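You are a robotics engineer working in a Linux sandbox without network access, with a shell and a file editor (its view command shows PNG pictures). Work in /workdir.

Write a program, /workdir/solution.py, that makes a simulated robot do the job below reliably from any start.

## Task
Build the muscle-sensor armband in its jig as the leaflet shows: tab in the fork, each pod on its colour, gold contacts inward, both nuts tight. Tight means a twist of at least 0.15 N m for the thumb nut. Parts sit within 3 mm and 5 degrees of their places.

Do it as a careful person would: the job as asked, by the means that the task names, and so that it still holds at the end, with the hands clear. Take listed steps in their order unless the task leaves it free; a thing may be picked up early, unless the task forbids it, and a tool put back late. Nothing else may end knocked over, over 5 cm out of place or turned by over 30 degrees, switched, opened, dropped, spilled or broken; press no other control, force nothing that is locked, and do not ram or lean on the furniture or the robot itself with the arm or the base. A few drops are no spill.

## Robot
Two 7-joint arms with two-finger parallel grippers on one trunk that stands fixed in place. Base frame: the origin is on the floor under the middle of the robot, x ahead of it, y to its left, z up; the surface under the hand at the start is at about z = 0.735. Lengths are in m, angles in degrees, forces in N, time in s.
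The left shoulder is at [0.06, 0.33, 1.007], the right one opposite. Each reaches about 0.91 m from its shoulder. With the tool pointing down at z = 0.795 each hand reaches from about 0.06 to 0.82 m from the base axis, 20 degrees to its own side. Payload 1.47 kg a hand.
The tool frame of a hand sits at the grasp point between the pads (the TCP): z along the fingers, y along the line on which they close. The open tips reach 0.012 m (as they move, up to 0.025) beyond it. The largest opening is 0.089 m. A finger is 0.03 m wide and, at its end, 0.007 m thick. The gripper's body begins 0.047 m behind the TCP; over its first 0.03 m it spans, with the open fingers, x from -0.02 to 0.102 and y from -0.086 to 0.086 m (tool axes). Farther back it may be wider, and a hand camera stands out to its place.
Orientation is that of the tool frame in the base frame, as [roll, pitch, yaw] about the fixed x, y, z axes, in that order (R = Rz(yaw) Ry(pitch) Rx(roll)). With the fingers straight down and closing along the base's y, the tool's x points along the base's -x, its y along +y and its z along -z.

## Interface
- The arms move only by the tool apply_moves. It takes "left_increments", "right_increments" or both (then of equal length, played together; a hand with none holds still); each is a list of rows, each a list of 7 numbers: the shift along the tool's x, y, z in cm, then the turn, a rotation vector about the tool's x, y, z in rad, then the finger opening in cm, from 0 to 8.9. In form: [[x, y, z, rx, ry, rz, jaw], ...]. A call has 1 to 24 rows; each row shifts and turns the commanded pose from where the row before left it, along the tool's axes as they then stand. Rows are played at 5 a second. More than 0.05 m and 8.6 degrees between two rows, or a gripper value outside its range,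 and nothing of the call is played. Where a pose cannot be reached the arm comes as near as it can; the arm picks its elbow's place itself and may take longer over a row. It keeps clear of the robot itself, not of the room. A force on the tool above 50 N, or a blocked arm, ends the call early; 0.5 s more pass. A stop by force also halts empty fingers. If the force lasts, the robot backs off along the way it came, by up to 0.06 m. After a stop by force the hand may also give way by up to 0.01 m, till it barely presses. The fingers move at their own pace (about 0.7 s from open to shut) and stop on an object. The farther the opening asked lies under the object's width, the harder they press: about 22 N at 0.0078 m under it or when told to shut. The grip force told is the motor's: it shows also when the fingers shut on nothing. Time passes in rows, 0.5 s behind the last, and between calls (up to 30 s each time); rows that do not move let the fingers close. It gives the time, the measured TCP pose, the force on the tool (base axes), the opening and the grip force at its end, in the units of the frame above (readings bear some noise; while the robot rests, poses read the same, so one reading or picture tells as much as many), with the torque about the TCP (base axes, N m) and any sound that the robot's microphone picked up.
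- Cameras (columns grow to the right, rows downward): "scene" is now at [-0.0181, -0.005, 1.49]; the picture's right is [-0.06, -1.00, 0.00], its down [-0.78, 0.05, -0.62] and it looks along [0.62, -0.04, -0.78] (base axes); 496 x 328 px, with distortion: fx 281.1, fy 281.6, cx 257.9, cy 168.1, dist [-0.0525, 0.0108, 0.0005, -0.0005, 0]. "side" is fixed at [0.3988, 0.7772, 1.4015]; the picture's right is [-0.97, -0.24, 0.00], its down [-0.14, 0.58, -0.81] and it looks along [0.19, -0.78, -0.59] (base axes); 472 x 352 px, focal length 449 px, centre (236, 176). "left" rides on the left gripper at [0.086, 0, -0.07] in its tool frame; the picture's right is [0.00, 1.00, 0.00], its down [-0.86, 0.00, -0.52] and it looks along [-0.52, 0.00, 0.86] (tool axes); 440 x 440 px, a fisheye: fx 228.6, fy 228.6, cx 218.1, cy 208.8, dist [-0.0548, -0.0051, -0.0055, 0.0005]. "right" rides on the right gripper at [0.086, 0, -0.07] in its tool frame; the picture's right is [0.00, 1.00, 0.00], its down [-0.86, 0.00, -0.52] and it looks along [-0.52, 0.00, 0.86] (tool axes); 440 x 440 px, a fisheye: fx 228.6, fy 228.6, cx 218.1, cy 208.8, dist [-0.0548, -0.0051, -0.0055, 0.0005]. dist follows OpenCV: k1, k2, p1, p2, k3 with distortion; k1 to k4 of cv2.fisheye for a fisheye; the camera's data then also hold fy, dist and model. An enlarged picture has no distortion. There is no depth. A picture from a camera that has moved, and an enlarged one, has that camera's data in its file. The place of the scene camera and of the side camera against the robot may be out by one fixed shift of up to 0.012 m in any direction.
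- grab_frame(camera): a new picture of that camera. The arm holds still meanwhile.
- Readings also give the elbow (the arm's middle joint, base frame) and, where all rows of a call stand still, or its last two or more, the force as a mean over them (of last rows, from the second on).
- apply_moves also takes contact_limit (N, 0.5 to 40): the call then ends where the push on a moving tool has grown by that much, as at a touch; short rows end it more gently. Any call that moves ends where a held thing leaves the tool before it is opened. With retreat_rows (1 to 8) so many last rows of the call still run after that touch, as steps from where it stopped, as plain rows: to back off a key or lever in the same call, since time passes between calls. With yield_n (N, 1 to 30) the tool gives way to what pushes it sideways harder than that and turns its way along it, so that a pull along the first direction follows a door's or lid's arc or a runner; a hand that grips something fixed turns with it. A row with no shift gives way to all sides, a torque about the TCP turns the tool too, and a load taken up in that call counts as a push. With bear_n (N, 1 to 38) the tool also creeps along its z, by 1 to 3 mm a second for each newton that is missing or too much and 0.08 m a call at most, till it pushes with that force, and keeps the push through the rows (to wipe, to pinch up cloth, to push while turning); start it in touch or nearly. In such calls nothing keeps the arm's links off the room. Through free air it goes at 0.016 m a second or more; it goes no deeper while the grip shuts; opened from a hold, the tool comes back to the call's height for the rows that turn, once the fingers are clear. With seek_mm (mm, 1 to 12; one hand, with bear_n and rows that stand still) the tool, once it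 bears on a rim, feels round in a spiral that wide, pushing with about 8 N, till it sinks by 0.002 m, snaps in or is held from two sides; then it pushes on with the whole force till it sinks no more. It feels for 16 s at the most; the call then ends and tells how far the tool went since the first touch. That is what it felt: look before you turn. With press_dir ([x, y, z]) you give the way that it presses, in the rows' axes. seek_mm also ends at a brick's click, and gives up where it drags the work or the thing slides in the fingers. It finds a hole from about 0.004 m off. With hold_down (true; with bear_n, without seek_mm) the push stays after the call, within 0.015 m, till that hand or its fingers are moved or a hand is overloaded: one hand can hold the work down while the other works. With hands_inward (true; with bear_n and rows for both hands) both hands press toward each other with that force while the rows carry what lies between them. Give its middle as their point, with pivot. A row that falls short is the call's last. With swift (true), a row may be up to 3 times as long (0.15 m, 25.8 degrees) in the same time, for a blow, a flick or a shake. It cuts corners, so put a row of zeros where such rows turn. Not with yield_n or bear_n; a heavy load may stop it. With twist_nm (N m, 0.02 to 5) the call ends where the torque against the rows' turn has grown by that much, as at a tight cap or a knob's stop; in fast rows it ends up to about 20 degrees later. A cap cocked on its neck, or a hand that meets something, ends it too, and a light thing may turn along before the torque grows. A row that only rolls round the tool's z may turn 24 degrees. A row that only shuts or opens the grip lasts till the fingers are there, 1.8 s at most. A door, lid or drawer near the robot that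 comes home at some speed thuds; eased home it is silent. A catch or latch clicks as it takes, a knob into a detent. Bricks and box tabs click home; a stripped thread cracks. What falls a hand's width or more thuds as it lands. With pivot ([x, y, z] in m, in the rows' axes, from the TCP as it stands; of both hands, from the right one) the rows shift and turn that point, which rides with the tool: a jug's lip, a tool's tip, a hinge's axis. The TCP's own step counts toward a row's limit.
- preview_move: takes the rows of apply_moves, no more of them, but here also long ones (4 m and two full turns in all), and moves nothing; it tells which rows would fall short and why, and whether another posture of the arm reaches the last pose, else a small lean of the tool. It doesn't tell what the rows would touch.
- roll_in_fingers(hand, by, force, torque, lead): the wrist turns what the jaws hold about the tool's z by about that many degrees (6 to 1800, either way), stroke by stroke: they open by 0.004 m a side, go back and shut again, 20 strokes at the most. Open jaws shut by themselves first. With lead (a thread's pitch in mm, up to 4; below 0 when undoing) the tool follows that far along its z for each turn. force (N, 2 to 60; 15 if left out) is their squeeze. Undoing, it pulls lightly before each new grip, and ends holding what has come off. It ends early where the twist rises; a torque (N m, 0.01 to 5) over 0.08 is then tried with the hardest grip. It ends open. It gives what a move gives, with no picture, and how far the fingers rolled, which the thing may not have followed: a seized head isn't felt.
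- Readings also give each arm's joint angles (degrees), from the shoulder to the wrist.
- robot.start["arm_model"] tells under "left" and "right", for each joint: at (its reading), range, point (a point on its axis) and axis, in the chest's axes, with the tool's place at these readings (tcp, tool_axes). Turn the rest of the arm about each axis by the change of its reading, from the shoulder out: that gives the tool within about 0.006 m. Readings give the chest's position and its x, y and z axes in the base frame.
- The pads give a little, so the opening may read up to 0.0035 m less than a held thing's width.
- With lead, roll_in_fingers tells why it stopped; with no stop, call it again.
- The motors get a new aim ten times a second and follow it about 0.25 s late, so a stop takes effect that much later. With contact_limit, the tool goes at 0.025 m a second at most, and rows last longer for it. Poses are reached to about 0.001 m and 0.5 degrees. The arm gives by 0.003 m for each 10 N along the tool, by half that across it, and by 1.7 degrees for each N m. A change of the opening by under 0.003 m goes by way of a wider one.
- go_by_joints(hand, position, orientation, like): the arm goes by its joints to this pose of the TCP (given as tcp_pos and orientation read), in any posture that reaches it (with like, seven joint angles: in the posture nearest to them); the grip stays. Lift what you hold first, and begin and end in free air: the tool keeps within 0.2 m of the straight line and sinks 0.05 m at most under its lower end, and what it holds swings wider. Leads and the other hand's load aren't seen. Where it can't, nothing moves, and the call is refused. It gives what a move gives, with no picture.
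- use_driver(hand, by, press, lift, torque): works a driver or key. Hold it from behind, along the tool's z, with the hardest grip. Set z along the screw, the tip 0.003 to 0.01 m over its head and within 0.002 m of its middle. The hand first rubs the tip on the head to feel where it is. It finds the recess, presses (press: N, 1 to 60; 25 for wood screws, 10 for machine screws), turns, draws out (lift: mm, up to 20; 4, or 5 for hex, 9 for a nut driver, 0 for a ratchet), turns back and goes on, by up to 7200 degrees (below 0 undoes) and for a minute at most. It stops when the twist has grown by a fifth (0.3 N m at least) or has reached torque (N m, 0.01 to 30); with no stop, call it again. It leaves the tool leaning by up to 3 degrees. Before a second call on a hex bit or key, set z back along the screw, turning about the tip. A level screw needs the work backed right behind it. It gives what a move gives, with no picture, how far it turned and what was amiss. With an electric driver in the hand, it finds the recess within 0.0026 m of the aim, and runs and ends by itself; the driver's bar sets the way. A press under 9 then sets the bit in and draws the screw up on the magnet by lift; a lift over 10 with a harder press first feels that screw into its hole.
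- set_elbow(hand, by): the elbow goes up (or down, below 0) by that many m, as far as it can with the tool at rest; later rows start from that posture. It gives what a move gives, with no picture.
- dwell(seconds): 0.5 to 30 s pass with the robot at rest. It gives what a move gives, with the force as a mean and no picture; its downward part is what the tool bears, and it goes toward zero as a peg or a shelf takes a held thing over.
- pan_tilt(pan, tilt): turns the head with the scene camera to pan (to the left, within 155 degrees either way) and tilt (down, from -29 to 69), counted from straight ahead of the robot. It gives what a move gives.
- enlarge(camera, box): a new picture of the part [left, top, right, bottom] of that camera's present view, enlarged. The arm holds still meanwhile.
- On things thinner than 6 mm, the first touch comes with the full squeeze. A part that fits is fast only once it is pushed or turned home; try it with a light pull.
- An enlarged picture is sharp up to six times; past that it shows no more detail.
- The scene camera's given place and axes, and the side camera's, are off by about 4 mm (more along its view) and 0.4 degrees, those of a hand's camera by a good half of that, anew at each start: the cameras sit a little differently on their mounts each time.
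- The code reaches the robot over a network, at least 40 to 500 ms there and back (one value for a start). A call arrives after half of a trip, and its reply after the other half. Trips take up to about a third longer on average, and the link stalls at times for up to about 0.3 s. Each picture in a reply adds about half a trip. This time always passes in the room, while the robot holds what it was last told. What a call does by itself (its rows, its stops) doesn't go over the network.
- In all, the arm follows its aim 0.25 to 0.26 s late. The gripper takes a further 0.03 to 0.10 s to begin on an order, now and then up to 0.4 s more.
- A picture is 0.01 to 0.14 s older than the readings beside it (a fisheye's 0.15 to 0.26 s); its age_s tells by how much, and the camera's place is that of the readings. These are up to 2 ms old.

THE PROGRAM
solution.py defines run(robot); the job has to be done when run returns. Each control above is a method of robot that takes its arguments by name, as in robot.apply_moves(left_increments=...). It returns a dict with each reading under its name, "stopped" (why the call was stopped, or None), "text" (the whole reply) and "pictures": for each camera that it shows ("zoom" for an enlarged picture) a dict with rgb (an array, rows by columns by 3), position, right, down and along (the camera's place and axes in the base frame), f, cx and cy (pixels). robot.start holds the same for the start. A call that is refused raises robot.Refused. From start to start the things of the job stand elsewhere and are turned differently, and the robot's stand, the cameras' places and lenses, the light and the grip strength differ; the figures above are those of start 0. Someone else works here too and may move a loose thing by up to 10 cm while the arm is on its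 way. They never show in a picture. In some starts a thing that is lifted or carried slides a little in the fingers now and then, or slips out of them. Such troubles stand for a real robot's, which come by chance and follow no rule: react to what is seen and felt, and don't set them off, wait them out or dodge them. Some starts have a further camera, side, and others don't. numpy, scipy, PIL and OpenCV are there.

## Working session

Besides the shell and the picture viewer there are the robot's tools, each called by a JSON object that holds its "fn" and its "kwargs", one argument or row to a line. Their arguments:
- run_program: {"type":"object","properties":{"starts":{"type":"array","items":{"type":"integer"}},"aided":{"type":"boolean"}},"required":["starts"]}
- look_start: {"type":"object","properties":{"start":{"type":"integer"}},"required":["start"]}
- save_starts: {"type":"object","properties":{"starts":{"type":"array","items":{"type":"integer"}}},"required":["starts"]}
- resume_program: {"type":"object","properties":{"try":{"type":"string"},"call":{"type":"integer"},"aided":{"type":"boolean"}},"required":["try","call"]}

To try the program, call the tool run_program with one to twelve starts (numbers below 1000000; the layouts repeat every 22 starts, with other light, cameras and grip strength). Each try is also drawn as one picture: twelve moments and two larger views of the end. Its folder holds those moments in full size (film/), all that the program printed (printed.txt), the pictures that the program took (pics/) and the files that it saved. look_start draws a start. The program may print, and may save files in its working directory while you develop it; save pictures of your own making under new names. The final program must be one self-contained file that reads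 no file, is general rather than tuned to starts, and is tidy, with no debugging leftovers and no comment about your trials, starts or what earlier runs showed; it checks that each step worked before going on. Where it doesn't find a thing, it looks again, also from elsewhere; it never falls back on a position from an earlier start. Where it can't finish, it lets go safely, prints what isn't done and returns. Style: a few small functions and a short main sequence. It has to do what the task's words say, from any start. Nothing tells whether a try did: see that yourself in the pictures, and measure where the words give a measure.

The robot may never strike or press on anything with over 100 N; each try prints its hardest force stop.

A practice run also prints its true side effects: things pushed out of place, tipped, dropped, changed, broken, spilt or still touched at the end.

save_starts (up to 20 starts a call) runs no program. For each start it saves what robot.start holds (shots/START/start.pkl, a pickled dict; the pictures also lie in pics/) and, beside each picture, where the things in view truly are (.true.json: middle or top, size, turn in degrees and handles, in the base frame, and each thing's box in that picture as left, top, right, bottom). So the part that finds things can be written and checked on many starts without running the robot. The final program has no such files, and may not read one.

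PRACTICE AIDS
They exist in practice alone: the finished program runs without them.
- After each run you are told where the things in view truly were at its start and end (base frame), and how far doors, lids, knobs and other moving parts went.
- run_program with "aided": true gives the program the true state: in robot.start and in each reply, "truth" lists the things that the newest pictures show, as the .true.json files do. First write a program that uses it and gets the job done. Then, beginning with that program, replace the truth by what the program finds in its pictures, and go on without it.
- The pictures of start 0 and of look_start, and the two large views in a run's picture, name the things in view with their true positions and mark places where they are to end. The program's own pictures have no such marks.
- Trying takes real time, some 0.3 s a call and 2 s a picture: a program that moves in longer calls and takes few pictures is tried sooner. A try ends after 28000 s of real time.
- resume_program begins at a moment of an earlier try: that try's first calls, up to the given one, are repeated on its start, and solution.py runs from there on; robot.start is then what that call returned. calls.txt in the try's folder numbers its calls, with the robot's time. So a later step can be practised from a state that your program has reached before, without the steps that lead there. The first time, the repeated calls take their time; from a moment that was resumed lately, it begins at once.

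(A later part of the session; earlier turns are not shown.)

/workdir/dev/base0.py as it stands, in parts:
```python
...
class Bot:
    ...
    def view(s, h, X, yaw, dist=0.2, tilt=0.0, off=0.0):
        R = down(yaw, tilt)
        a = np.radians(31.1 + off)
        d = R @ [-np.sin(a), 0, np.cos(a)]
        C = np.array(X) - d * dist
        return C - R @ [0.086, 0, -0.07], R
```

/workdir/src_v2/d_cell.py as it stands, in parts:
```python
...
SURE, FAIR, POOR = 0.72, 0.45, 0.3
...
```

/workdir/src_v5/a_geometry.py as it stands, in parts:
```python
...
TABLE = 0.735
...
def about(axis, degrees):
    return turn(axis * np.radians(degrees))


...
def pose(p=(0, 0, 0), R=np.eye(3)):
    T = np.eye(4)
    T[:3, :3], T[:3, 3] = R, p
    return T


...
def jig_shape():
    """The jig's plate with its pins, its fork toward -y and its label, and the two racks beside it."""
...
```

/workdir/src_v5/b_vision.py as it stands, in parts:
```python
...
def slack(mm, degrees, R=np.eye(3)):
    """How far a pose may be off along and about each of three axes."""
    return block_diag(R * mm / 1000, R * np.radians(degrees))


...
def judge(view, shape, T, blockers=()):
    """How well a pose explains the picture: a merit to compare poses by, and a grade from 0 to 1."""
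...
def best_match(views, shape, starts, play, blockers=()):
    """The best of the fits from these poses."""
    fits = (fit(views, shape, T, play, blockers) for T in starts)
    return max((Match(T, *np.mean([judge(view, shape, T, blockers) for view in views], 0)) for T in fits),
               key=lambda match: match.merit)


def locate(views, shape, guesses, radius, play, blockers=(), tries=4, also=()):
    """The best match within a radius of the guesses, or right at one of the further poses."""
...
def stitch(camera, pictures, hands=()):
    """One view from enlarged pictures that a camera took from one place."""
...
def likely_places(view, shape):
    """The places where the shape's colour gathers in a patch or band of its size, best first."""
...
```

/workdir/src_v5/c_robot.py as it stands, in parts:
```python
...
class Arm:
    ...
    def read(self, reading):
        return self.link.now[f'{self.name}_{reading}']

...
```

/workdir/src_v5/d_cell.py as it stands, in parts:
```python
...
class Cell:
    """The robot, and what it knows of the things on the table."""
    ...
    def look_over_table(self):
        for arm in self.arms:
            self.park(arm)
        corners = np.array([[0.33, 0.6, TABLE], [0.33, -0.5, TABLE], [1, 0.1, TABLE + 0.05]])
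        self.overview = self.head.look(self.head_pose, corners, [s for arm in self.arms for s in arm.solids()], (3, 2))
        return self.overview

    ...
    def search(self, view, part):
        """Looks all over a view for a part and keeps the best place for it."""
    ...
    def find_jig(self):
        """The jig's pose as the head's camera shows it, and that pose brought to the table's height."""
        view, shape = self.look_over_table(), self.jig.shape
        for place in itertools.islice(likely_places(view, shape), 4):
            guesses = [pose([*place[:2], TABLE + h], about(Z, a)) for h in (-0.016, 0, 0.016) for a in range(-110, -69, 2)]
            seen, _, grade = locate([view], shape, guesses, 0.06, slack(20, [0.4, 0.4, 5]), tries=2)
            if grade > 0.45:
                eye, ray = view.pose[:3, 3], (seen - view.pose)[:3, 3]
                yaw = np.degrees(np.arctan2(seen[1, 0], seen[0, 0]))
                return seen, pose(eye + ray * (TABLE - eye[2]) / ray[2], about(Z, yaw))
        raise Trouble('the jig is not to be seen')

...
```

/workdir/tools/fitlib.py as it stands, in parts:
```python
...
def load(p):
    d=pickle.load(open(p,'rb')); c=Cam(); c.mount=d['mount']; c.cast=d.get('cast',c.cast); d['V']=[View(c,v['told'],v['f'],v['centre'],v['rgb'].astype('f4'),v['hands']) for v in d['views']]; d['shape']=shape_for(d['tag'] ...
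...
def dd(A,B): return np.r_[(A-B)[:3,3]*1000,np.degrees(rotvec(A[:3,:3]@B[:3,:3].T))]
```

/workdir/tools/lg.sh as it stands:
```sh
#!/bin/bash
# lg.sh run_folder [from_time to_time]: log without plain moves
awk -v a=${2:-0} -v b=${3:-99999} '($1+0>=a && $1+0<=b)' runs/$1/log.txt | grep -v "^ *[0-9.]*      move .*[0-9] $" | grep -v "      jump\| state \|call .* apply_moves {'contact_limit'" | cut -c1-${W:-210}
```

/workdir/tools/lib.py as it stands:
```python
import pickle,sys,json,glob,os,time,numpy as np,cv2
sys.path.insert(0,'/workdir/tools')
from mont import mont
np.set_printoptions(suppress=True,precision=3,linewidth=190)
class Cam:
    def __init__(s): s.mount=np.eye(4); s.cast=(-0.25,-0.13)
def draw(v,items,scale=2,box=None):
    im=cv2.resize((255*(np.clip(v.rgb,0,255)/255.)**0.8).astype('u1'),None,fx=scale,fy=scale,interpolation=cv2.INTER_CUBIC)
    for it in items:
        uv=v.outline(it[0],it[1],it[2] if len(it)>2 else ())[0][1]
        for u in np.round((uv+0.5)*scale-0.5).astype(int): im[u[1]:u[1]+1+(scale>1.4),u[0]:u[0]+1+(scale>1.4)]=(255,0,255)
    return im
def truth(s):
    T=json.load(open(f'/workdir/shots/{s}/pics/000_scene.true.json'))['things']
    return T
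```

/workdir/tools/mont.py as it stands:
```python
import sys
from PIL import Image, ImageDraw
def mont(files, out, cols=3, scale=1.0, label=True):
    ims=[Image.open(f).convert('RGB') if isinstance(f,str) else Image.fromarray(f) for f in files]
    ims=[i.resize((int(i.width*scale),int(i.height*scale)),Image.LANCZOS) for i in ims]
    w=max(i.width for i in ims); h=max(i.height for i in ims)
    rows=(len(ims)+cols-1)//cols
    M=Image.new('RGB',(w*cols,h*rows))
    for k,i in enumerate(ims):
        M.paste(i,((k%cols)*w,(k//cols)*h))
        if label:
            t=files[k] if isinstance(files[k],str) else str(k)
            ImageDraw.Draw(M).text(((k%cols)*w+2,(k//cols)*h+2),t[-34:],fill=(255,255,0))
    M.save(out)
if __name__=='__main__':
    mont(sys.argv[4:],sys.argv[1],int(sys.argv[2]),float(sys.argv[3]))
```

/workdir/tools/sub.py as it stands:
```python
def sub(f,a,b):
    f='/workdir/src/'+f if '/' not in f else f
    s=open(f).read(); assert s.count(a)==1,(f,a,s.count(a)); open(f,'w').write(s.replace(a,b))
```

```bash
cd /workdir && W=200 tools/lg.sh 025_start12 1380 1800 | grep -v "pushed\|roll_in"; echo; W=200 tools/lg.sh 025_start14 900 1080 | grep -v "pushed\|roll_in"; echo;  W=200 tools/lg.sh 025_start15 1100 1230 | grep -v "pushed\|roll_in"
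```

```text
1394.0   inspect first nut True o084 g0.71 m52 (877.1 -183.6 735.8|yaw -0.8 tilt 1.1) d[-2.5 -1.2  0.8] r[  0.8   1.  120. ]  real 16
1394.0   plan first nut ('right', '(-3.7 -2.2 33.0|yaw 30.0 tilt 30.0)', 0.0218, '(873.4 -185.6 768.8|yaw 29.3 tilt 29.9)') real 4.1
1410.1 TROUBLE the first nut is not in the fingers
1410.1 CLEAR the first nut is not in the fingers
1416.4 survey o085 real 16 total 2835 cpu 479 rss 432
1416.4   found first nut 0.85 (945.1 -247.0 735.0|yaw 165.6 tilt 0.0)
1416.4   plan first nut ('right', '(16.5 9.5 28.6|yaw -150.0 tilt 60.0)', 0.0218, '(926.8 -252.1 763.6|yaw 15.6 tilt 60.0)') real 5.9
1416.4 TRANSFER first nut seat (945.1 -247.0 735.0|yaw 165.6 tilt 0.0)
1441.9   inspect first nut True o086 g0.83 m57 (942.0 -247.8 735.0|yaw 91.8 tilt 0.6) d[-3.1 -0.8  0. ] r[  0.3   0.6 -73.8]  real 12
1441.9   plan first nut None real 2.1
1441.9 TROUBLE no grip on the first nut is free
1441.9 CLEAR no grip on the first nut is free
1456.8 survey o087 real 10 total 2907 cpu 495 rss 432
1456.8   plan first nut None real 2.5
1471.5   inspect first nut True o088 g0.66 m49 (942.0 -248.0 735.3|yaw 104.9 tilt 0.4) d[ 0.  -0.2  0.3] r[-0.2 -0.2 13.1]  real 13
1471.5 CLEAR no grip on the first nut is free
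1479.7 survey o089 real 9 total 2946 cpu 503 rss 432
1479.7   plan first nut ('right', '(0.0 15.5 27.7|yaw -90.0 tilt 60.0)', 0.0218, '(927.1 -252.1 763.0|yaw 14.3 tilt 59.9)') real 2.3
1479.7 TRANSFER first nut seat (942.0 -248.0 735.3|yaw 104.9 tilt 0.4)
1501.1   inspect first nut True o090 g0.85 m66 (941.4 -248.0 736.2|yaw -86.2 tilt 0.6) d[-0.7 -0.1  0.9] r[  1.1  -0.5 168.9]  real 13
1501.1   plan first nut None real 2.1
1501.1 TROUBLE no grip on the first nut is free
1501.1 CLEAR no grip on the first nut is free
1517.5 survey o091 real 9 total 3009 cpu 517 rss 432
1517.5   plan first nut None real 3.5
1533.2   inspect first nut True o092 g0.73 m59 (942.1 -248.1 736.0|yaw -138.4 tilt 0.3) d[ 0.8 -0.1 -0.3] r[ -0.4  -0.9 -52.3]  real 12
1533.2 CLEAR no grip on the first nut is free
1541.6 survey o093 real 7 total 3044 cpu 525 rss 432
1541.6   plan first nut ('right', '(9.5 -16.5 28.6|yaw 120.0 tilt 60.0)', 0.0218, '(922.9 -242.1 763.5|yaw -20.6 tilt 63.0)') real 2.0
1541.6 TRANSFER first nut seat (942.1 -248.1 736.0|yaw -138.4 tilt 0.3)
1557.4   inspect first nut True o094 g0.79 m57 (941.8 -247.6 736.1|yaw -137.1 tilt 0.7) d[-0.4  0.5  0.1] r[ 0.7 -0.2  1.3]  real 11
1557.4   plan first nut ('right', '(13.4 -7.7 27.7|yaw 150.0 tilt 60.0)', 0.0218, '(926.5 -251.3 763.6|yaw 12.2 tilt 60.6)') real 2.1
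1575.3      move 773 right 1 {'step': 0.004, 'contact_limit': 5} (926.6 -247.9 767.0|yaw 12.8 tilt 60.5) d[0.1 3.4 3.4] r[-0.2  0.   0.2] F [0.0, 1.2, 0.2] gap 32.9 0.1 ey -0.29 q3 -21 q7 -57 STOP
1575.3 TROUBLE the hand met something on its way to the first nut
1575.3 CLEAR the hand met something on its way to the first nut
1584.2 survey o095 real 7 total 3096 cpu 535 rss 432
1584.2   plan first nut ('right', '(13.4 -7.7 27.7|yaw 150.0 tilt 60.0)', 0.0218, '(926.5 -251.3 763.6|yaw 12.2 tilt 60.6)') real 3.2
1584.2 TRANSFER first nut seat (941.8 -247.6 736.1|yaw -137.1 tilt 0.7)
1604.3   inspect first nut True o096 g0.77 m56 (941.9 -248.0 735.5|yaw 44.2 tilt 0.8) d[ 0.2 -0.4 -0.6] r[   1.5    1.6 -178.7]  real 12
1604.3   plan first nut ('right', '(-13.4 7.7 27.7|yaw -30.0 tilt 60.0)', 0.0218, '(926.7 -252.1 763.0|yaw 13.5 tilt 60.6)') real 2.6
1636.8   measure first nut o097 g0.76 m56 (498.4 50.0 827.0|yaw -0.3 tilt 0.8) in tool d[-1.   0.4  0.9] r[-0.  -0.9  0. ] 
1648.0      move 805 right 2 {'step': 0.001, 'contact_limit': 4} (483.8 58.3 764.2|yaw -30.3 tilt 60.8) d[-0.1  0.1  2.4] r[ 0.1  0.1 -0.2] F [0.5, 0.3, 0.5] gap 21.8 27.5 ey -0.11 q3 -2 q7 142 STOP
1648.0   lower: sunk 7.6 left 0.4 d[-0.1  0.1  0.4] r[ 0.1  0.1 -0.2]
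1657.6   inspect first nut True o098 g0.73 m53 (498.2 49.9 735.6|yaw 0.7 tilt 0.6) d[ 0.2 -0.1  0.6] r[ 0.5 -0.4  0.7]  real 15
1657.6 RESULT first nut not seated (498.2 49.9 735.6|yaw 0.7 tilt 0.6)
1665.4 survey o099 real 13 total 3207 cpu 553 rss 432
1665.4   plan first nut ('left', '(0.0 0.0 29.0|yaw -0.0 tilt 0.0)', 0.0218, '(498.0 49.6 764.6|yaw 0.7 tilt 0.6)') real 10.5
1665.4 TRANSFER first nut seat (498.2 49.9 735.6|yaw 0.7 tilt 0.6)
1686.1   inspect first nut True o100 g0.73 m59 (498.2 49.6 735.1|yaw 31.0 tilt 0.4) d[ 0.  -0.3 -0.5] r[-0.4  0.5 30.3]  real 12
1686.1   plan first nut ('left', '(0.0 0.0 29.0|yaw -30.0 tilt 0.0)', 0.0218, '(498.4 49.5 764.1|yaw 1.0 tilt 0.4)') real 7.3
1709.0   measure first nut o101 g0.59 m45 (655.1 48.7 822.3|yaw 29.9 tilt 0.8) in tool d[ 0.4 -0.2  0.1] r[-0.1  0.5  0. ] 
1717.3      move 838 left 2 {'step': 0.001, 'contact_limit': 4} (654.5 47.6 833.0|yaw -0.1 tilt 0.3) d[-0.2 -0.5  6.8] r[-0.  -0.2 -0.2] F [-0.2, -0.8, 0.0] gap 21.6 28.1 ey 0.23 q3 -0 q7 25 STOP
1717.3   lower: sunk 8.2 left 4.8 d[-0.2 -0.5  4.8] r[-0.  -0.2 -0.2]
1718.9      move 839 left 1 {'step': 0.001, 'contact_limit': 4} (654.1 47.6 833.1|yaw -0.1 tilt 0.3) d[-0.6 -0.5  7.9] r[-0.  -0.2 -0.2] F [1.4, -2.5, -0.2] gap 21.6 27.6 ey 0.22 q3 -0 q7 25 STOP

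 900.9      move 395 right 2 {'step': 0.001, 'contact_limit': 4} (622.9 8.2 793.9|yaw -35.8 tilt 0.1) d[0.4 0.1 3.8] r[ 0.2 -0.1  0. ] F [-0.4, -0.3, 0.1] gap 16.9 22.6 ey -0.20 q3 0 q7 67 STOP
 900.9   lower: sunk 11.2 left 1.8 d[0.4 0.1 1.8] r[ 0.2 -0.1  0. ]
 902.5      move 396 right 1 {'step': 0.001, 'contact_limit': 12} (623.0 8.4 793.8|yaw -35.8 tilt 0.2) d[0.5 0.3 4.7] r[ 0.2 -0.1  0. ] F [-0.8, -1.2, 7.6] gap 16.9 23.0 ey -0.20 q3 0 q7 67 STOP
 905.7      move 398 right 2 {'step': 0.015} (622.4 9.2 858.7|yaw -35.8 tilt 0.1) d[-0.5  0.6 -5.1] r[0.1 0.1 0. ] F [-0.4, -0.1, 0.1] gap 22.0 0.0 ey -0.21 q3 0 q7 67 STOP
 911.5    flipped black 0.67 54 -> 0.75 65
 911.5   inspect black pod True o050 g0.67 m54 g0.75 m65 (622.5 6.5 798.7|yaw -35.9 tilt 1.8) d[-1.7  1.6 55.3] r[104.5 144.4  -0.9]  real 17
 911.5 RESULT black pod not seated (622.5 6.5 798.7|yaw -35.9 tilt 1.8)
 919.9 survey o051 real 24 total 2333 cpu 523 rss 427
 919.9   plan black pod None real 1.9
 936.4   inspect black pod True o052 g0.74 m72 (621.9 5.9 797.3|yaw -35.7 tilt 0.3) d[-0.6 -0.6 -1.4] r[1.1 1.3 0.3]  real 18
 936.4 CLEAR no grip on the black pod is free
 948.4 survey o053 real 12 total 2387 cpu 535 rss 427
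 948.4   plan black pod None real 0.8
 965.3    flipped black 0.72 70 -> 0.74 79
 965.3   inspect black pod True o054 g0.72 m70 g0.74 m79 (621.0 5.0 743.3|yaw 143.9 tilt 1.4) d[ -0.9  -0.9 -54. ] r[-105.5 -145.8    2.7]  real 17
 965.3 CLEAR no grip on the black pod is free
 975.1 survey o055 real 15 total 2440 cpu 545 rss 427
 975.1   plan black pod ('right', '(0.0 -0.8 50.0|yaw 180.0 tilt 0.0)', 0.0168, '(622.1 6.7 793.2|yaw -36.1 tilt 1.4)') real 4.1
 975.1 TRANSFER black pod seat (621.0 5.0 743.3|yaw 143.9 tilt 1.4)
 991.8   inspect black pod False o056 g0.65 m52 g0.65 m52 g0.39 m64 g0.38 m67 (599.4 26.5 774.5|yaw 43.0 tilt 68.2) d[-21.6  21.6  31.2] r[  1.  117.8 -55.1]  real 52
 991.8 TROUBLE the black pod is no longer there
 991.8 CLEAR the black pod is no longer there
1026.3 survey o057 real 61 total 2601 cpu 622 rss 427
1026.3   found black pod 0.40 (594.4 39.6 755.9|yaw -171.9 tilt 90.0)
1026.3 SEEK black pod 0.39970533141475284 (594.4 39.6 755.9|yaw -171.9 tilt 90.0) [array([0.6, 0. , 0.8])]
1078.2   inspect black pod True o058 g0.77 m74 g0.77 m84 (621.9 5.9 743.1|yaw 143.9 tilt 0.1) d[ 27.4 -33.6 -12.8] r[-65.  -62.7  15.5]  real 43
1078.2   sought 1.00 (621.9 5.9 743.1|yaw 143.9 tilt 0.1)
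1078.2   plan black pod ('left', '(0.0 -0.8 50.0|yaw 180.0 tilt 0.0)', 0.0168, '(622.3 6.5 793.1|yaw -36.1 tilt 0.1)') real 3.8
1078.2 TRANSFER black pod seat (621.9 5.9 743.1|yaw 143.9 tilt 0.1)

1102.4      move 387 right 1 {'step': 0.02} (641.9 -3.1 861.3|yaw 107.8 tilt 0.4) d[ 0.4 -2.8 -2.5] r[ 0.   0.2 -0. ] F [-0.1, -0.1, 0.3] gap 27.6 0.1 ey -0.21 q3 2 q7 -78 STOP
1104.3   inspect white pod True o050 g0.77 m82 (604.5 -17.1 743.8|yaw 108.2 tilt 0.3) d[-0.5 -0.1  0.3] r[-0.1  0.6  0.4]  real 25
1104.3 RESULT white pod done (604.5 -17.1 743.8|yaw 108.2 tilt 0.3)
1114.2 survey o051 real 22 total 2578 cpu 715 rss 428
1114.2   plan purple pod ('left', '(12.1 -0.8 43.0|yaw 180.0 tilt 60.0)', 0.0168, '(765.8 78.5 778.9|yaw 0.1 tilt 20.0)') real 2.5
1114.2 TRANSFER purple pod seat (747.5 77.3 738.2|yaw 179.3 tilt 40.0)
1135.5   inspect purple pod True o052 g0.83 m93 (746.8 77.0 738.5|yaw 179.4 tilt 40.6) d[-0.6 -0.3  0.3] r[ 0.1  0.5 -0. ]  real 20
1135.5   plan purple pod ('left', '(12.1 -0.8 43.0|yaw 180.0 tilt 60.0)', 0.0168, '(765.6 78.2 779.0|yaw 0.1 tilt 19.5)') real 3.3
1149.6      move 407 left 1 {'step': 0.004, 'contact_limit': 5} (765.1 77.5 782.6|yaw 0.2 tilt 19.4) d[-0.5 -0.7  3.6] r[-0.1  0.   0.1] F [1.0, -0.2, 0.2] gap 28.0 0.1 ey 0.23 q3 -0 q7 28 STOP
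1149.6 TROUBLE the hand met something on its way to the purple pod
1149.6 CLEAR the hand met something on its way to the purple pod
1156.2 survey o053 real 17 total 2653 cpu 728 rss 428
1156.2   plan purple pod ('left', '(12.1 -0.8 43.0|yaw 180.0 tilt 60.0)', 0.0168, '(765.6 78.2 779.0|yaw 0.1 tilt 19.5)') real 3.1
1156.2 TRANSFER purple pod seat (746.8 77.0 738.5|yaw 179.4 tilt 40.6)
1178.8   inspect purple pod True o054 g0.60 m51 (740.3 77.1 739.8|yaw 179.2 tilt 53.9) d[-6.5  0.1  1.4] r[ 0.6 13.4 -0.7]  real 18
1178.8   plan purple pod ('left', '(20.3 -0.8 41.4|yaw 180.0 tilt 75.0)', 0.0168, '(761.9 77.7 780.6|yaw -0.7 tilt 21.1)') real 1.8
1202.9   measure purple pod o055 g0.71 m62 (514.2 2.5 846.0|yaw -46.1 tilt 89.8) in tool d[-1.1  0.6 -0.3] r[-0.1  0.2  0.2] 
1214.8   lower: sunk 8.0 left -0.0 d[-0.2 -1.2 -0. ] r[ 0.1 -0.   0.2]
1224.2      move 441 left 1 {'step': 0.02} (448.1 39.2 849.5|yaw 179.9 tilt 15.3) d[-3.6 -2.1 -0.7] r[ 0.  -0.  -0.1] F [0.6, 0.9, -0.1] gap 21.8 0.1 ey 0.28 q3 1 q7 -124 STOP
1226.1   inspect purple pod True o056 g0.83 m105 (512.0 1.4 748.4|yaw 151.0 tilt 89.5) d[-1.  -0.6  0.5] r[-0.3 -0.5  0.2]  real 19
1226.1 RESULT purple pod not seated (512.0 1.4 748.4|yaw 151.0 tilt 89.5)
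```

```bash
cd /workdir && python3 tools/mont.py v/a.jpg 1 1 runs/025_start13/o011_survey.jpg; python3 tools/mont.py v/b.jpg 1 1 runs/025_start14/o050*.jpg runs/025_start14/o056*.jpg runs/025_start14/o058*.jpg
```

```text
(no output)
```

View /workdir/v/a.jpg

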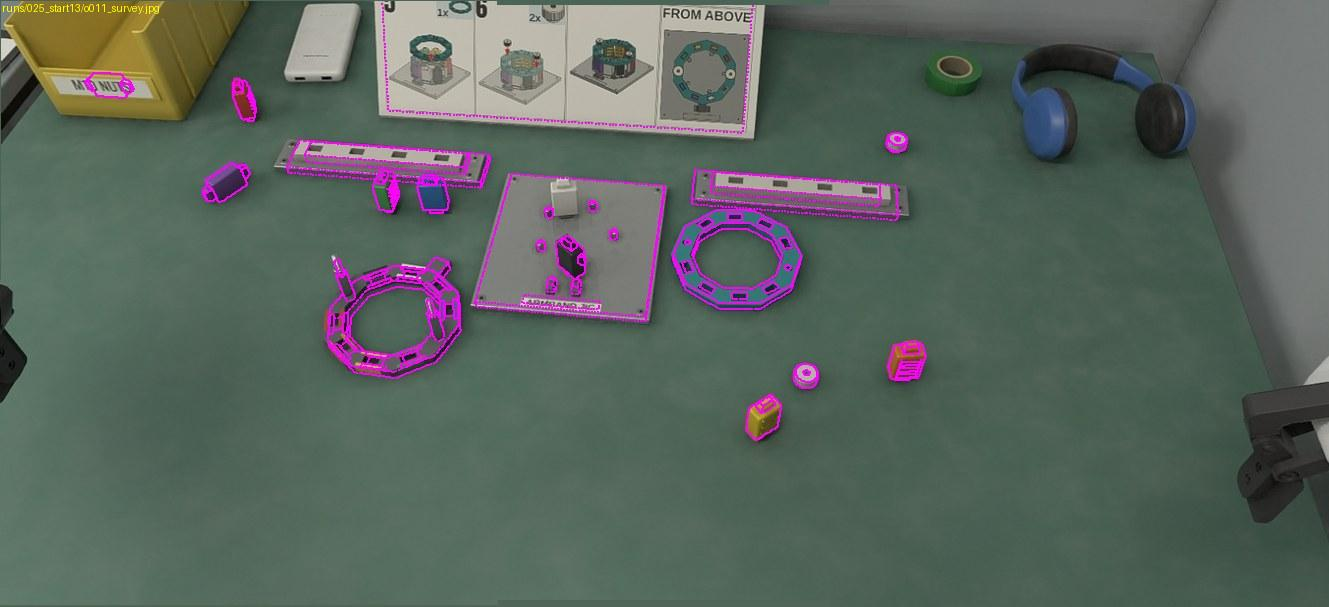

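View /workdir/v/b.jpg

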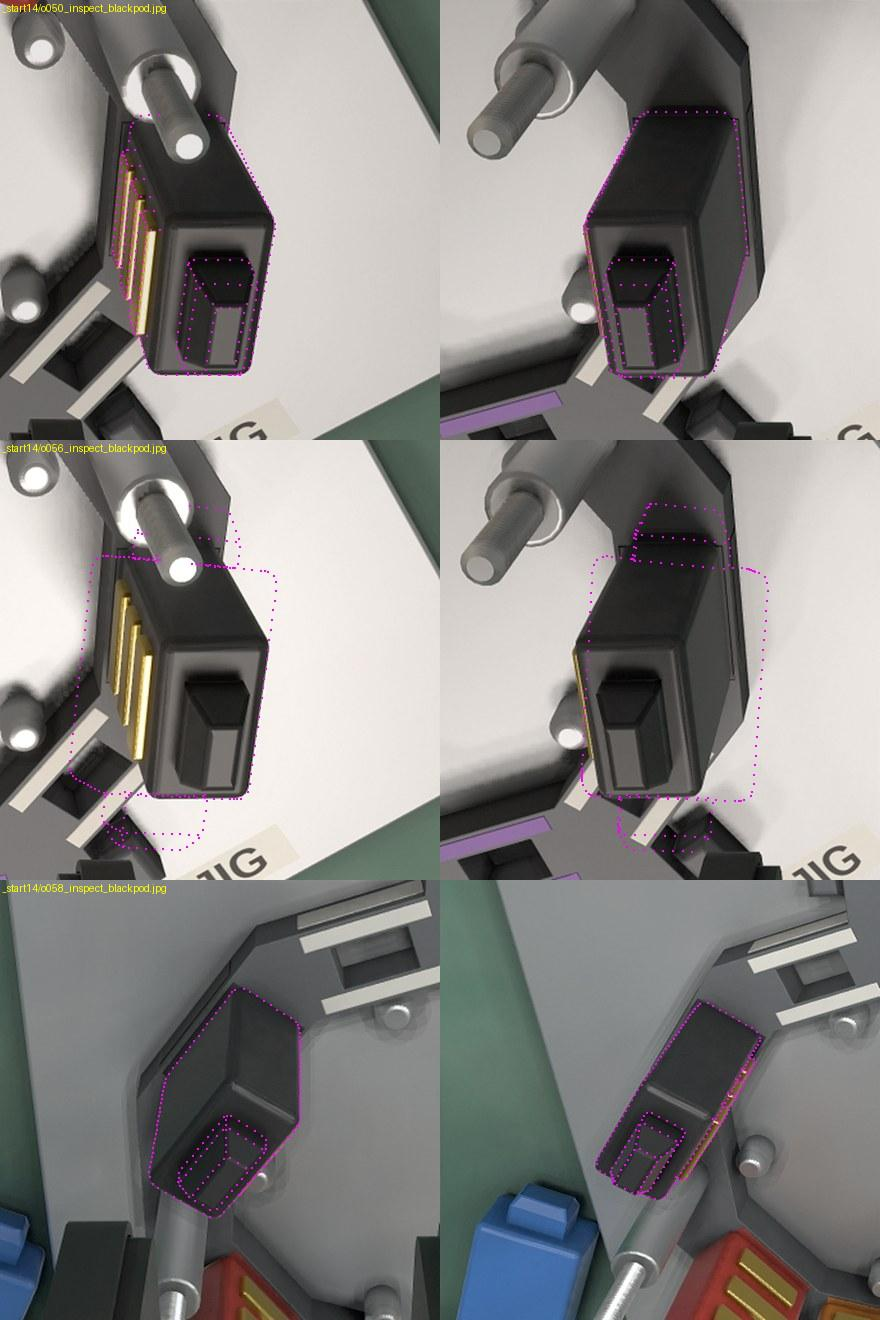

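```bash
cd /workdir && nproc; free -m; ls runs/025_start13/pics | head -20; head -20 runs/025_start13/calls.txt | cut -c1-200; cat runs/025_start13/pics/$(ls runs/025_start13/pics | grep json | sed -n 8p); cat tools/mock.py; cat tools/fitlib.py; cat tools/t24.py; grep -h flipped runs/017_*/log.txt runs/025_*/log.txt | wc -l
```

```text
2
               total        used        free      shared  buff/cache   available
Mem:            3987         293        3773          13          88        3693
Swap:              0           0           0
000_left.json
000_left.png
000_right.json
000_right.png
000_scene.json
000_scene.png
000_side.json
000_side.png
005_scene.json
005_scene.png
006_zoom.json
006_zoom.png
007_zoom.json
007_zoom.png
008_zoom.json
008_zoom.png
009_zoom.json
009_zoom.png
010_zoom.json
010_zoom.png
1 3.9 s go_by_joints
2 7.7 s go_by_joints
3 8.9 s pan_tilt
4 9.1 s grab_frame
5 9.4 s enlarge
6 9.7 s enlarge
7 9.9 s enlarge
8 10.4 s enlarge
9 10.7 s enlarge
10 11.1 s enlarge
11 17.5 s enlarge
12 23.1 s go_by_joints
13 24.4 s apply_moves
14 26.1 s dwell
15 26.3 s enlarge
16 28.1 s apply_moves
17 29.8 s dwell
18 29.9 s enlarge
19 34.5 s go_by_joints
20 35.8 s apply_moves
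{"position": [-0.0158, 0.0091, 1.4936], "right": [0.1047, -0.9945, 0.0], "down": [-0.7498, -0.0789, -0.657], "along": [0.6534, 0.0688, -0.7539], "f": 987.5, "cx": 225.2, "cy": 250.2, "age_s": 0.042}# planner-only simulation: true poses, perfect motion
exec(open('tools/lib.py').read())
for f in sorted(glob.glob('src/*.py')): exec(open(f).read())
PREP=pickle.load(open('v/prep.pkl','rb'))
names='red orange yellow green blue purple white black'.split()
class Robot:
    Refused=ValueError
    def __init__(s,start): s.start=start; s.r=dict(start,stopped=None); s.hold=None; s.t=0
    def set(s,h,T,jaw=None):
        s.r[h+'_tcp_pos']=T[:3,3]; s.r[h+'_orientation']=Rotation.from_matrix(T[:3,:3]).as_euler('xyz',degrees=True)
        arm=s.cell.arms[h=='right']; q=arm.posture(T)
        if q is not None: s.r[h+'_joint angles']=np.degrees(q)
        if jaw is not None:
            s.r[h+'_finger_gap']=s.cell.last[0][1].width if jaw==0 else jaw
            s.r[h+'_grasp_force']=20*(s.r[h+'_finger_gap']>jaw+0.001)
        return dict(s.r)
    def apply_moves(s,**k):
        for h in('left','right'):
            if h+'_increments' in k:
                arm=s.cell.arms[h=='right']; T=arm.pose
                for r in k[h+'_increments']:
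                    T=T@pose(np.array(r[:3])/100,turn(r[3:6])); s.t+=0.2
                    c=clearance(hand_boxes(max(r[6]/100,0.017))[2:],T,s.cell.leaflet.cloud)
                    if c<0.003 or arm.spare(T)<-0.003: print('    !! leaflet %.1f spare %.1f'%(c*1000,arm.spare(T)*1000),T[:3,3])
                s.t+=0.7
                return s.set(h,T,r[6]/100)
    def go_by_joints(s,hand,position,orientation,like): s.t+=3; return s.set(hand,pose(position,Rotation.from_euler('xyz',orientation,degrees=True).as_matrix()))
    def roll_in_fingers(s,**k): return dict(s.r,stopped='twist')
Cell.survey=lambda s:[s.park(a) for a in s.arms]
Cell.inspect=lambda s,a,p:True
def measure(cell,arm,part,grip): part.pose=arm.pose@inv(grip.pose); return grip
_plan=plan
def plan(cell,part,goals):
    t=time.time(); r=_plan(cell,part,goals); cell.last=r,time.time()-t; return r
_tr=transfer
def transfer(cell,part,goals,way):
    p=part.middle; _tr(cell,part,goals,way); (arm,g,T),t=cell.last
    print('  %-11s %s -> %s %-5s w%.0f gtilt %.0f tilt %.0f c%.1f  %.1fs'%(part.name,p[:2],'SEAT' if part.done else part.middle[:2],arm.name,g.width*1000,angle(g.pose[:3,2],-Z),angle(T[:3,2],-Z),g.cost,t))
def setup(s):
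    robot=Robot(pickle.load(open(f'shots/{s}/start.pkl','rb'))); cell=Cell(robot); robot.cell=cell; P=PREP[s]; J=P['J']; L=P['L']
    d=pickle.load(open(f'runs/006_start{s}/tiles.pkl','rb')); v=stitch(cell.head,d['tiles']); cell.head.mount=P['mount']; cell.overview=v
    if s==1:
        J2=pose([0.704,0.1,TABLE],J[:3,:3]); L=J2@inv(J)@L; cell.head.mount=inv(v.told)@J2@inv(J)@v.pose; J=J2
    cell.jig.pose=J; cell.head.look=lambda *a:v; cell.head_pose=v.told; cell.find_obstacles(); cell.leaflet.pose=L@pose(-0.004*Y); print('wall',cell.wall[0,1],'clutter',len(cell.clutter))
    if 0: pass
    T=truth(s); by={p.name:p for p in cell.parts}
    for c,t in zip(names,[t for t in T if t['name']=='sensor pod']):
        p=by[c+' pod']
        if t['tilt']<5: p.pose=pose([*t['centre'][:2],t['foot_top_z'][0]],about(Z,t['yaw']+180))@pose([0,0.001,0])
        else: p.pose=locate([v],p.shape,resting(p.shape,np.array(t['centre']),t['foot_top_z'][0],POD_RESTS[1:],range(0,360,15)),0.01,ON_FLOOR).pose
    for n,t in zip(('first nut','second nut'),[t for t in T if t['name']=='thumb nut']): by[n].pose=pose([*t['centre'][:2],t['foot_top_z'][0]])
    for t in T:
        if 'ring' in t['name']:
            p=by[t['name']]; p.pose=locate([v],p.shape,resting(p.shape,np.array(t['centre']),TABLE,UPRIGHT,p.yaws),0.02,ON_FLOOR)[0]
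    for p in cell.parts: p.grade=1
    for a in cell.arms: a.jump(a.home)
    return robot,cell
if __name__=='__main__':
  for s in map(int,sys.argv[1:]):
    robot,cell=setup(s); print('start',s,cell.jig.pose[:3,3],[len(list(cell.poses_to_look_from(a,cell.jig.middle,0.27))) for a in cell.arms])
    try:
        for p in cell.parts: assemble(cell,p)
    except Trouble as e: print('FAIL',e)
    print('time',robot.t); sys.stdout.flush()
exec(open('tools/lib.py').read())
for f in sorted(glob.glob('src/*.py')): exec(open(f).read())
np.set_printoptions(precision=2)
SH={}
def shape_for(tag):
    name=tag.split('_',1)[1]
    if name not in SH: SH[name]={'pod ring':pod_ring_shape,'top ring':top_ring_shape}.get(name,nut_shape if 'nut' in name else lambda:pod_shape(name.split()[0]))()
    return SH[name]
def load(p):
    d=pickle.load(open(p,'rb')); c=Cam(); c.mount=d['mount']; c.cast=d.get('cast',c.cast); d['V']=[View(c,v['told'],v['f'],v['centre'],v['rgb'].astype('f4'),v['hands']) for v in d['views']]; d['shape']=shape_for(d['tag']); return d
EYE=pose([0.086,0,-0.07],np.array([[0,1,0],[-0.8562,0,-0.5166],[-0.5166,0,0.8562]]).T)
def tool_of(v): return v.told@inv(EYE)
def dd(A,B): return np.r_[(A-B)[:3,3]*1000,np.degrees(rotvec(A[:3,:3]@B[:3,:3].T))]
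exec(open('tools/fitlib.py').read())
ims=[]
for p in sys.argv[2:]:
    d=load(p); sh=d['shape']; t=time.time()
    if not d['tag'].startswith('inspect'): continue
    m=recognise(d['V'],sh,d['guesses'][:1],d['guesses'],d['blockers'])
    e=dd(m.pose,d['T']); e[:3]=1000*(carry(m.pose,sh.middle)-carry(d['T'],sh.middle))
    print(p[9:],d['tag'],'g %.2f m %.0f'%(m.grade,m.merit),'share',np.array([v.outline(sh,m.pose,d['blockers'])[2] for v in d['V']]),'tbl',d['V'][0].table[3],'tilt %.0f'%angle(m.pose[:3,2],Z),e.round(1),'%.0fs'%(time.time()-t),'<<<' if np.abs(e).max()>3 else '',flush=True)
    if sys.argv[1]=='1': ims+=[draw(v,[(sh,m.pose,d['blockers'])],1) for v in d['V']]
if ims: mont(ims,'v/a.jpg',6,0.7,False)
17
```

```bash
cd /workdir && cat tools/lib.py; cat > tools/t40.py <<'EOF'
# head calibration offline: runs' own pictures
exec(open('tools/fitlib.py').read())
import json,re
from PIL import Image
def pics(run,ids):
    out=[]
    for i in ids:
        j=json.load(open(f'{run}/pics/{i:03d}_zoom.json')); j['rgb']=np.array(Image.open(f'{run}/pics/{i:03d}_zoom.png').convert('RGB')); out.append(j)
    return out
def head_view(run):
    c=Cam(); return stitch(c,pics(run,range(6,12)))
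def true_jig(run):
    l=[l for l in open(run+'/log.txt') if 'calibrate' in l][0]; m=re.search(r'\((\S+) (\S+) (\S+)\|yaw (\S+)',l).groups(); m=list(map(float,m))
    return pose(np.array(m[:3])/1000,about(Z,m[3]))
if __name__=='__main__':
  shape=jig_shape()
  for run in sys.argv[1:]:
    v=head_view(run); J=true_jig(run); eye=v.pose[:3,3]
    print(run)
    place=next(likely_places(v,shape))
    for h in (-0.032,-0.016,0,0.016,0.032):
        t=time.time(); guesses=[pose([*place[:2],TABLE+h],about(Z,a)) for a in range(-110,-69,2)]
        m=locate([v],shape,guesses,0.06,slack(20,[0.4,0.4,5]),tries=1)
        m2=best_match([v],shape,[m.pose],slack(20,[0.4,0.4,5]))
        print('  h',h,'g %.2f m %.0f'%(m.grade,m.merit),dd(m.pose,J).round(1),'| g %.2f m %.0f'%(m2.grade,m2.merit),dd(m2.pose,J).round(1),'%.1f'%(time.time()-t),flush=True)
EOF
OMP_NUM_THREADS=1 python3 tools/t40.py runs/025_start13 runs/025_start14 runs/025_start15
```

```text
import pickle,sys,json,glob,os,time,numpy as np,cv2
sys.path.insert(0,'/workdir/tools')
from mont import mont
np.set_printoptions(suppress=True,precision=3,linewidth=190)
class Cam:
    def __init__(s): s.mount=np.eye(4); s.cast=(-0.25,-0.13)
def draw(v,items,scale=2,box=None):
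    im=cv2.resize((255*(np.clip(v.rgb,0,255)/255.)**0.8).astype('u1'),None,fx=scale,fy=scale,interpolation=cv2.INTER_CUBIC)
    for it in items:
        uv=v.outline(it[0],it[1],it[2] if len(it)>2 else ())[0][1]
        for u in np.round((uv+0.5)*scale-0.5).astype(int): im[u[1]:u[1]+1+(scale>1.4),u[0]:u[0]+1+(scale>1.4)]=(255,0,255)
    return im
def truth(s):
    T=json.load(open(f'/workdir/shots/{s}/pics/000_scene.true.json'))['things']
    return T
runs/025_start13
  h -0.032 g 0.53 m 2405 [ 38.2  13.9 -25.8   0.3  -0.4   0.2] | g 0.53 m 2394 [ 38.1  13.9 -25.6   0.3  -0.3   0.2] 2.0
  h -0.016 g 0.58 m 2556 [ 25.4  11.5 -14.6  -0.1  -0.9  -0.3] | g 0.58 m 2558 [ 26.8  11.8 -16.1  -0.   -1.1  -0.2] 2.1
  h 0 g 0.50 m 2303 [ 7.2 10.1  0.3 -0.4 -0.2  0.2] | g 0.50 m 2311 [ 8.4 10.6 -1.1 -0.5 -0.3  0.1] 2.1
  h 0.016 g 0.79 m 3110 [-2.5  5.7 13.3  0.3 -0.2  0.1] | g 0.79 m 3111 [-2.5  5.7 13.3  0.3 -0.2  0.1] 1.9
  h 0.032 g 0.64 m 2737 [-13.    2.9  22.8   0.2  -0.6   0.1] | g 0.70 m 2917 [-7.3  4.9 16.5 -0.  -1.2 -0.1] 1.9
runs/025_start14
  h -0.032 g 0.44 m 2048 [ 48.5   9.2 -29.5   0.3  -0.2   0.4] | g 0.43 m 2044 [ 48.9   9.2 -29.9   0.4  -0.3   0.4] 2.1
  h -0.016 g 0.51 m 2284 [ 34.1   7.1 -15.6   0.1  -0.4  -0.1] | g 0.54 m 2387 [ 33.2   6.8 -14.8   0.4  -0.9   0. ] 1.9
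  h 0 g 0.58 m 2498 [20.9  6.7 -2.8  0.2 -0.6 -0.1] | g 0.58 m 2523 [24.1  7.4 -6.3  0.5 -0.9  0.1] 1.9
  h 0.016 g 0.76 m 2981 [-2.5  4.6 20.   0.5 -0.2  0.1] | g 0.76 m 2991 [-2.6  4.5 19.9  0.5 -0.3  0.2] 1.9
  h 0.032 g 0.76 m 2985 [-3.2  4.5 20.5  0.6 -0.3  0.2] | g 0.76 m 2991 [-2.6  4.5 19.9  0.5 -0.3  0.2] 1.9
runs/025_start15
  h -0.032 g 0.62 m 2719 [ 27.9   0.5 -29.7   0.   -1.   -0.1] | g 0.62 m 2743 [ 30.7   0.5 -33.   -0.   -1.3  -0.1] 1.9
  h -0.016 g 0.39 m 2073 [  9.8   1.8 -15.9   0.3   0.3   0.6] | g 0.48 m 2318 [  6.1   1.9 -11.    0.2   0.2   0.9] 2.0
  h 0 g 0.79 m 3148 [-4.1  1.   3.2  0.2  0.2  0.1] | g 0.79 m 3149 [-4.1  1.   3.3  0.2  0.2  0.1] 1.9
  h 0.016 g 0.79 m 3143 [-4.9  1.   4.   0.1  0.2  0. ] | g 0.79 m 3148 [-4.1  1.   3.3  0.2  0.2  0.1] 2.0
  h 0.032 g 0.63 m 2694 [-22.4   1.6  21.6   0.3   0.5   0.2] | g 0.69 m 2869 [-20.2   2.9  19.3   0.3   0.3   0.2] 2.0
```

```bash
cd /workdir && cat > /tmp/e.py <<'EOF'
exec(open('/workdir/tools/sub.py').read())
sub('d_cell.py', '''        view, shape = self.look_over_table(), self.jig.shape
        for place in itertools.islice(likely_places(view, shape), 4):
            guesses = [pose([*place[:2], TABLE + h], about(Z, a)) for h in (-0.016, 0, 0.016) for a in range(-110, -69, 2)]
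            seen, _, grade = locate([view], shape, guesses, 0.06, slack(20, [0.4, 0.4, 5]), tries=2)
            if grade > 0.45:
                eye, ray = view.pose[:3, 3], (seen - view.pose)[:3, 3]
                yaw = np.degrees(np.arctan2(seen[1, 0], seen[0, 0]))
                return seen, pose(eye + ray * (TABLE - eye[2]) / ray[2], about(Z, yaw))
''','''        view, shape, play = self.look_over_table(), self.jig.shape, slack(20, [0.4, 0.4, 5])
        for place in itertools.islice(likely_places(view, shape), 4):
            guesses = [pose([*place[:2], TABLE], about(Z, a)) for a in range(-110, -69, 2)]
            seen = locate([view], shape, guesses, 0.06, play, tries=2).pose
            guesses = [pose(farther * (seen - view.pose)[:3, 3]) @ seen for farther in np.linspace(-0.06, 0.06, 13)]
            seen, _, grade = best_match([view], shape, guesses, play)
            if grade > FAIR:
                eye, ray = view.pose[:3, 3], (seen - view.pose)[:3, 3]
                yaw = np.degrees(np.arctan2(seen[1, 0], seen[0, 0]))
                return seen, pose(eye + ray * (TABLE - eye[2]) / ray[2], about(Z, yaw))
''')
EOF
python3 /tmp/e.py; cat > tools/t41.py <<'EOF'
exec(open('tools/t40.py').read().replace("__name__=='__main__'","False"))
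class C: pass
for run in sys.argv[1:]:
    v=head_view(run); J=true_jig(run); c=C(); c.look_over_table=lambda:v; c.jig=C(); c.jig.shape=jig_shape(); t=time.time()
    seen,T=Cell.find_jig(c); print(run,'m %.0f g %.2f'%judge(v,c.jig.shape,seen),dd(seen,J).round(1),dd(T,J).round(1),'%.1f'%(time.time()-t),flush=True)
EOF
(OMP_NUM_THREADS=1 python3 tools/t41.py runs/025_* > /tmp/a.txt &  OMP_NUM_THREADS=1 python3 tools/t41.py runs/017_* > /tmp/b.txt; wait); cat /tmp/a.txt /tmp/b.txt; grep -A1 flipped runs/017_*/log.txt runs/025_*/log.txt | cut -c1-170
```

```text
runs/025_start10 m 3143 g 0.79 [-8.5  5.   1.5  0.1  0.3  0.1] [-7.2  5.2  0.   0.   0.   0.1] 4.3
runs/025_start11 m 2781 g 0.74 [-4.4 -0.3 10.6 -0.1 -0.3 -0.4] [ 6.1  2.5 -0.3  0.   0.  -0.4] 4.6
runs/025_start12 m 3047 g 0.80 [-6.5 -3.5 17.  -0.1 -0.  -0.3] [ 8.7 -1.5  0.   0.   0.  -0.3] 4.9
runs/025_start13 m 2789 g 0.66 [-13.9   4.7  23.8   0.1  -0.5  -0.1] [ 7.4  9.4  0.   0.   0.  -0.1] 4.5
runs/025_start14 m 2991 g 0.76 [-2.5  4.6 19.8  0.5 -0.3  0.2] [15.4  5.8  0.1  0.   0.   0.2] 4.7
runs/025_start15 m 3149 g 0.79 [-4.1  1.   3.3  0.2  0.2  0.1] [-1.3  1.   0.1  0.   0.   0.1] 4.6
runs/025_start16 m 2857 g 0.77 [-3.7  1.6  1.4 -0.   0.1  0.2] [-2.1  1.7 -0.2  0.   0.   0.2] 5.2
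runs/025_start9 m 2951 g 0.78 [-9.5  0.7  5.8  0.1  0.2 -0. ] [-4.4  0.7  0.1  0.   0.  -0. ] 4.2
runs/017_start0 m 3014 g 0.80 [-2.5 -3.4  4.7  0.2  0.3  0. ] [ 1.6 -3.5  0.1  0.   0.   0. ] 4.1
runs/017_start2 m 2964 g 0.77 [-12.4   5.8  17.    0.1  -0.1   0.4] [ 2.7 10.4  0.   0.   0.   0.4] 4.7
runs/017_start3 m 3267 g 0.82 [-5.7  2.3 11.1 -0.2  0.2 -0. ] [ 4.2  3.7 -0.   0.   0.  -0. ] 4.5
runs/017_start4 m 3145 g 0.82 [-0.4 -4.6  6.7 -0.  -0.1 -0.4] [ 5.6 -3.9  0.   0.   0.  -0.4] 4.7
runs/017_start5 m 3032 g 0.79 [-3.   0.3 13.   0.2  0.  -0.1] [ 8.7  1.9 -0.   0.   0.  -0.1] 4.9
runs/017_start6 m 2964 g 0.78 [ 9.1 -7.2 16.6  0.3 -0.5 -0.5] [24.5 -5.3 -0.2  0.   0.  -0.5] 4.7
runs/017_start7 m 2915 g 0.77 [-3.4  2.7  9.6  0.1  0.   0.2] [5.1 2.6 0.1 0.  0.  0.2] 4.4
runs/017_start8 m 2965 g 0.79 [-0.7  5.3  7.3  0.4  0.3 -0.4] [ 5.8  6.2  0.   0.   0.  -0.4] 4.7
runs/017_start3/log.txt: 204.9    flipped white 0.27 56 -> 0.28 58
runs/017_start3/log.txt- 204.9   inspect white pod False o015 g0.26 m59 g0.28 m58 g0.27 m57 g0.27 m56 g0.28 m58 (578.9 38.1 744.3|yaw -173.2 tilt 89.1) d[  4.6 -53.7   0.
--
runs/017_start4/log.txt: 312.9    flipped white 0.52 70 -> 0.57 78
runs/017_start4/log.txt: 312.9    flipped white 0.82 110 -> 0.88 113
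runs/017_start4/log.txt- 332.1      move 146 left 1 {'step': 0.02} (493.4 -32.6 856.0|yaw 45.5 tilt 3.4) d[ 0.4  0.2 -0.4] r[-0.2 -0.1 -0.1] F [-0.5, -0.3, -0.7] gap 30.7
--
runs/017_start7/log.txt: 173.0    flipped white 0.42 51 -> 0.43 55
runs/017_start7/log.txt- 173.0   inspect white pod False o014 g0.38 m43 g0.43 m53 g0.42 m53 g0.42 m51 g0.43 m55 (563.6 -29.2 762.8|yaw -151.1 tilt 86.5) d[ -3.2 -54.6   6
--
runs/017_start7/log.txt: 245.8    flipped white 0.39 55 -> 0.41 60
runs/017_start7/log.txt- 245.8   inspect white pod False o015 g0.28 m45 g0.26 m46 g0.39 m55 g0.41 m60 g0.41 m60 (609.0 -5.5 764.9|yaw -124.6 tilt 62.6) d[ -3.3 -10.6  13.
--
runs/017_start8/log.txt: 176.8    flipped white 0.23 36 -> 0.25 43
runs/017_start8/log.txt- 176.8   inspect white pod False o013 g0.23 m36 g0.25 m43 g0.28 m41 g0.28 m42 g0.33 m57 (569.8 91.1 745.4|yaw 8.5 tilt 82.0) d[ 0.  29.5  1.3] r[ 
--
runs/025_start10/log.txt: 902.0    flipped white 0.71 85 -> 0.82 100
runs/025_start10/log.txt- 902.0   inspect white pod True o052 g0.71 m85 g0.82 m100 (757.6 314.2 751.2|yaw 26.5 tilt 86.8) d[-51.  -21.6   3.1] r[  69.8 -162.5    0.3]  re
--
runs/025_start12/log.txt: 599.1    flipped yellow 0.76 111 -> 0.82 133
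runs/025_start12/log.txt- 599.1   inspect yellow pod True o038 g0.76 m111 g0.82 m133 (513.8 101.4 743.3|yaw -90.5 tilt 89.9) d[ 0.8 -0.6  0.8] r[-180.     0.8   -0.2]  re
--
runs/025_start13/log.txt: 264.2    flipped white 0.11 -49 -> 0.12 -35
runs/025_start13/log.txt- 264.2   inspect white pod False o018 g0.01 m-71 g0.11 m-49 g0.12 m-35 g0.18 m1 g0.16 m3 (745.8 712.9 837.5|yaw 110.9 tilt 51.6) d[-81.8  -0.3  8
--
runs/025_start13/log.txt:2476.9    flipped black 0.43 76 -> 0.66 152
runs/025_start13/log.txt-2476.9   inspect black pod True o108 g0.43 m76 g0.66 m152 (593.9 34.7 740.6|yaw -9.2 tilt 71.2) d[-14.  -45.   -1.9] r[   4.3   27.6 -166.6]  rea
--
runs/025_start13/log.txt:2548.4    flipped black 0.64 97 -> 0.71 100
runs/025_start13/log.txt-2548.4   inspect black pod True o111 g0.64 m97 g0.71 m100 (602.4 85.9 758.7|yaw 171.7 tilt 69.4) d[ 8.5 51.2 18.1] r[   1.1   61.3 -168.9]  real 
--
runs/025_start13/log.txt:2891.4    flipped black 0.45 80 -> 0.73 157
runs/025_start13/log.txt-2891.4   inspect black pod True o125 g0.45 m80 g0.73 m157 (596.4 83.4 757.2|yaw 179.6 tilt 71.1) d[-7.6  5.6 14.7] r[18.7 -3.  14.7]  real 14
--
runs/025_start14/log.txt: 911.5    flipped black 0.67 54 -> 0.75 65
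runs/025_start14/log.txt- 911.5   inspect black pod True o050 g0.67 m54 g0.75 m65 (622.5 6.5 798.7|yaw -35.9 tilt 1.8) d[-1.7  1.6 55.3] r[104.5 144.4  -0.9]  real 17
--
runs/025_start14/log.txt: 965.3    flipped black 0.72 70 -> 0.74 79
runs/025_start14/log.txt- 965.3   inspect black pod True o054 g0.72 m70 g0.74 m79 (621.0 5.0 743.3|yaw 143.9 tilt 1.4) d[ -0.9  -0.9 -54. ] r[-105.5 -145.8    2.7]  real 
--
runs/025_start15/log.txt: 249.8    flipped purple 0.48 29 -> 0.53 40
runs/025_start15/log.txt- 249.8   inspect purple pod True o018 g0.48 m29 g0.53 m40 g0.57 m55 g0.61 m71 g0.86 m112 (747.5 77.3 738.2|yaw 179.3 tilt 40.0) d[-19.2   0.8   3
--
runs/025_start15/log.txt: 842.6    flipped white 0.36 58 -> 0.39 62
runs/025_start15/log.txt- 842.6   inspect white pod False o046 g0.37 m58 g0.39 m60 g0.39 m60 g0.36 m58 g0.39 m62 (619.5 -5.8 749.5|yaw -89.1 tilt 89.6) d[15.3 10.5  6.6] 
--
runs/025_start16/log.txt:1206.0    flipped white 0.74 59 -> 0.84 62
runs/025_start16/log.txt-1206.0   inspect first nut True o072 g0.74 m59 g0.84 m62 (499.4 26.4 749.2|yaw 0.4 tilt 0.9) d[ 1.4  0.4 14. ] r[ -0.6 179.4   1.1]  real 14
```

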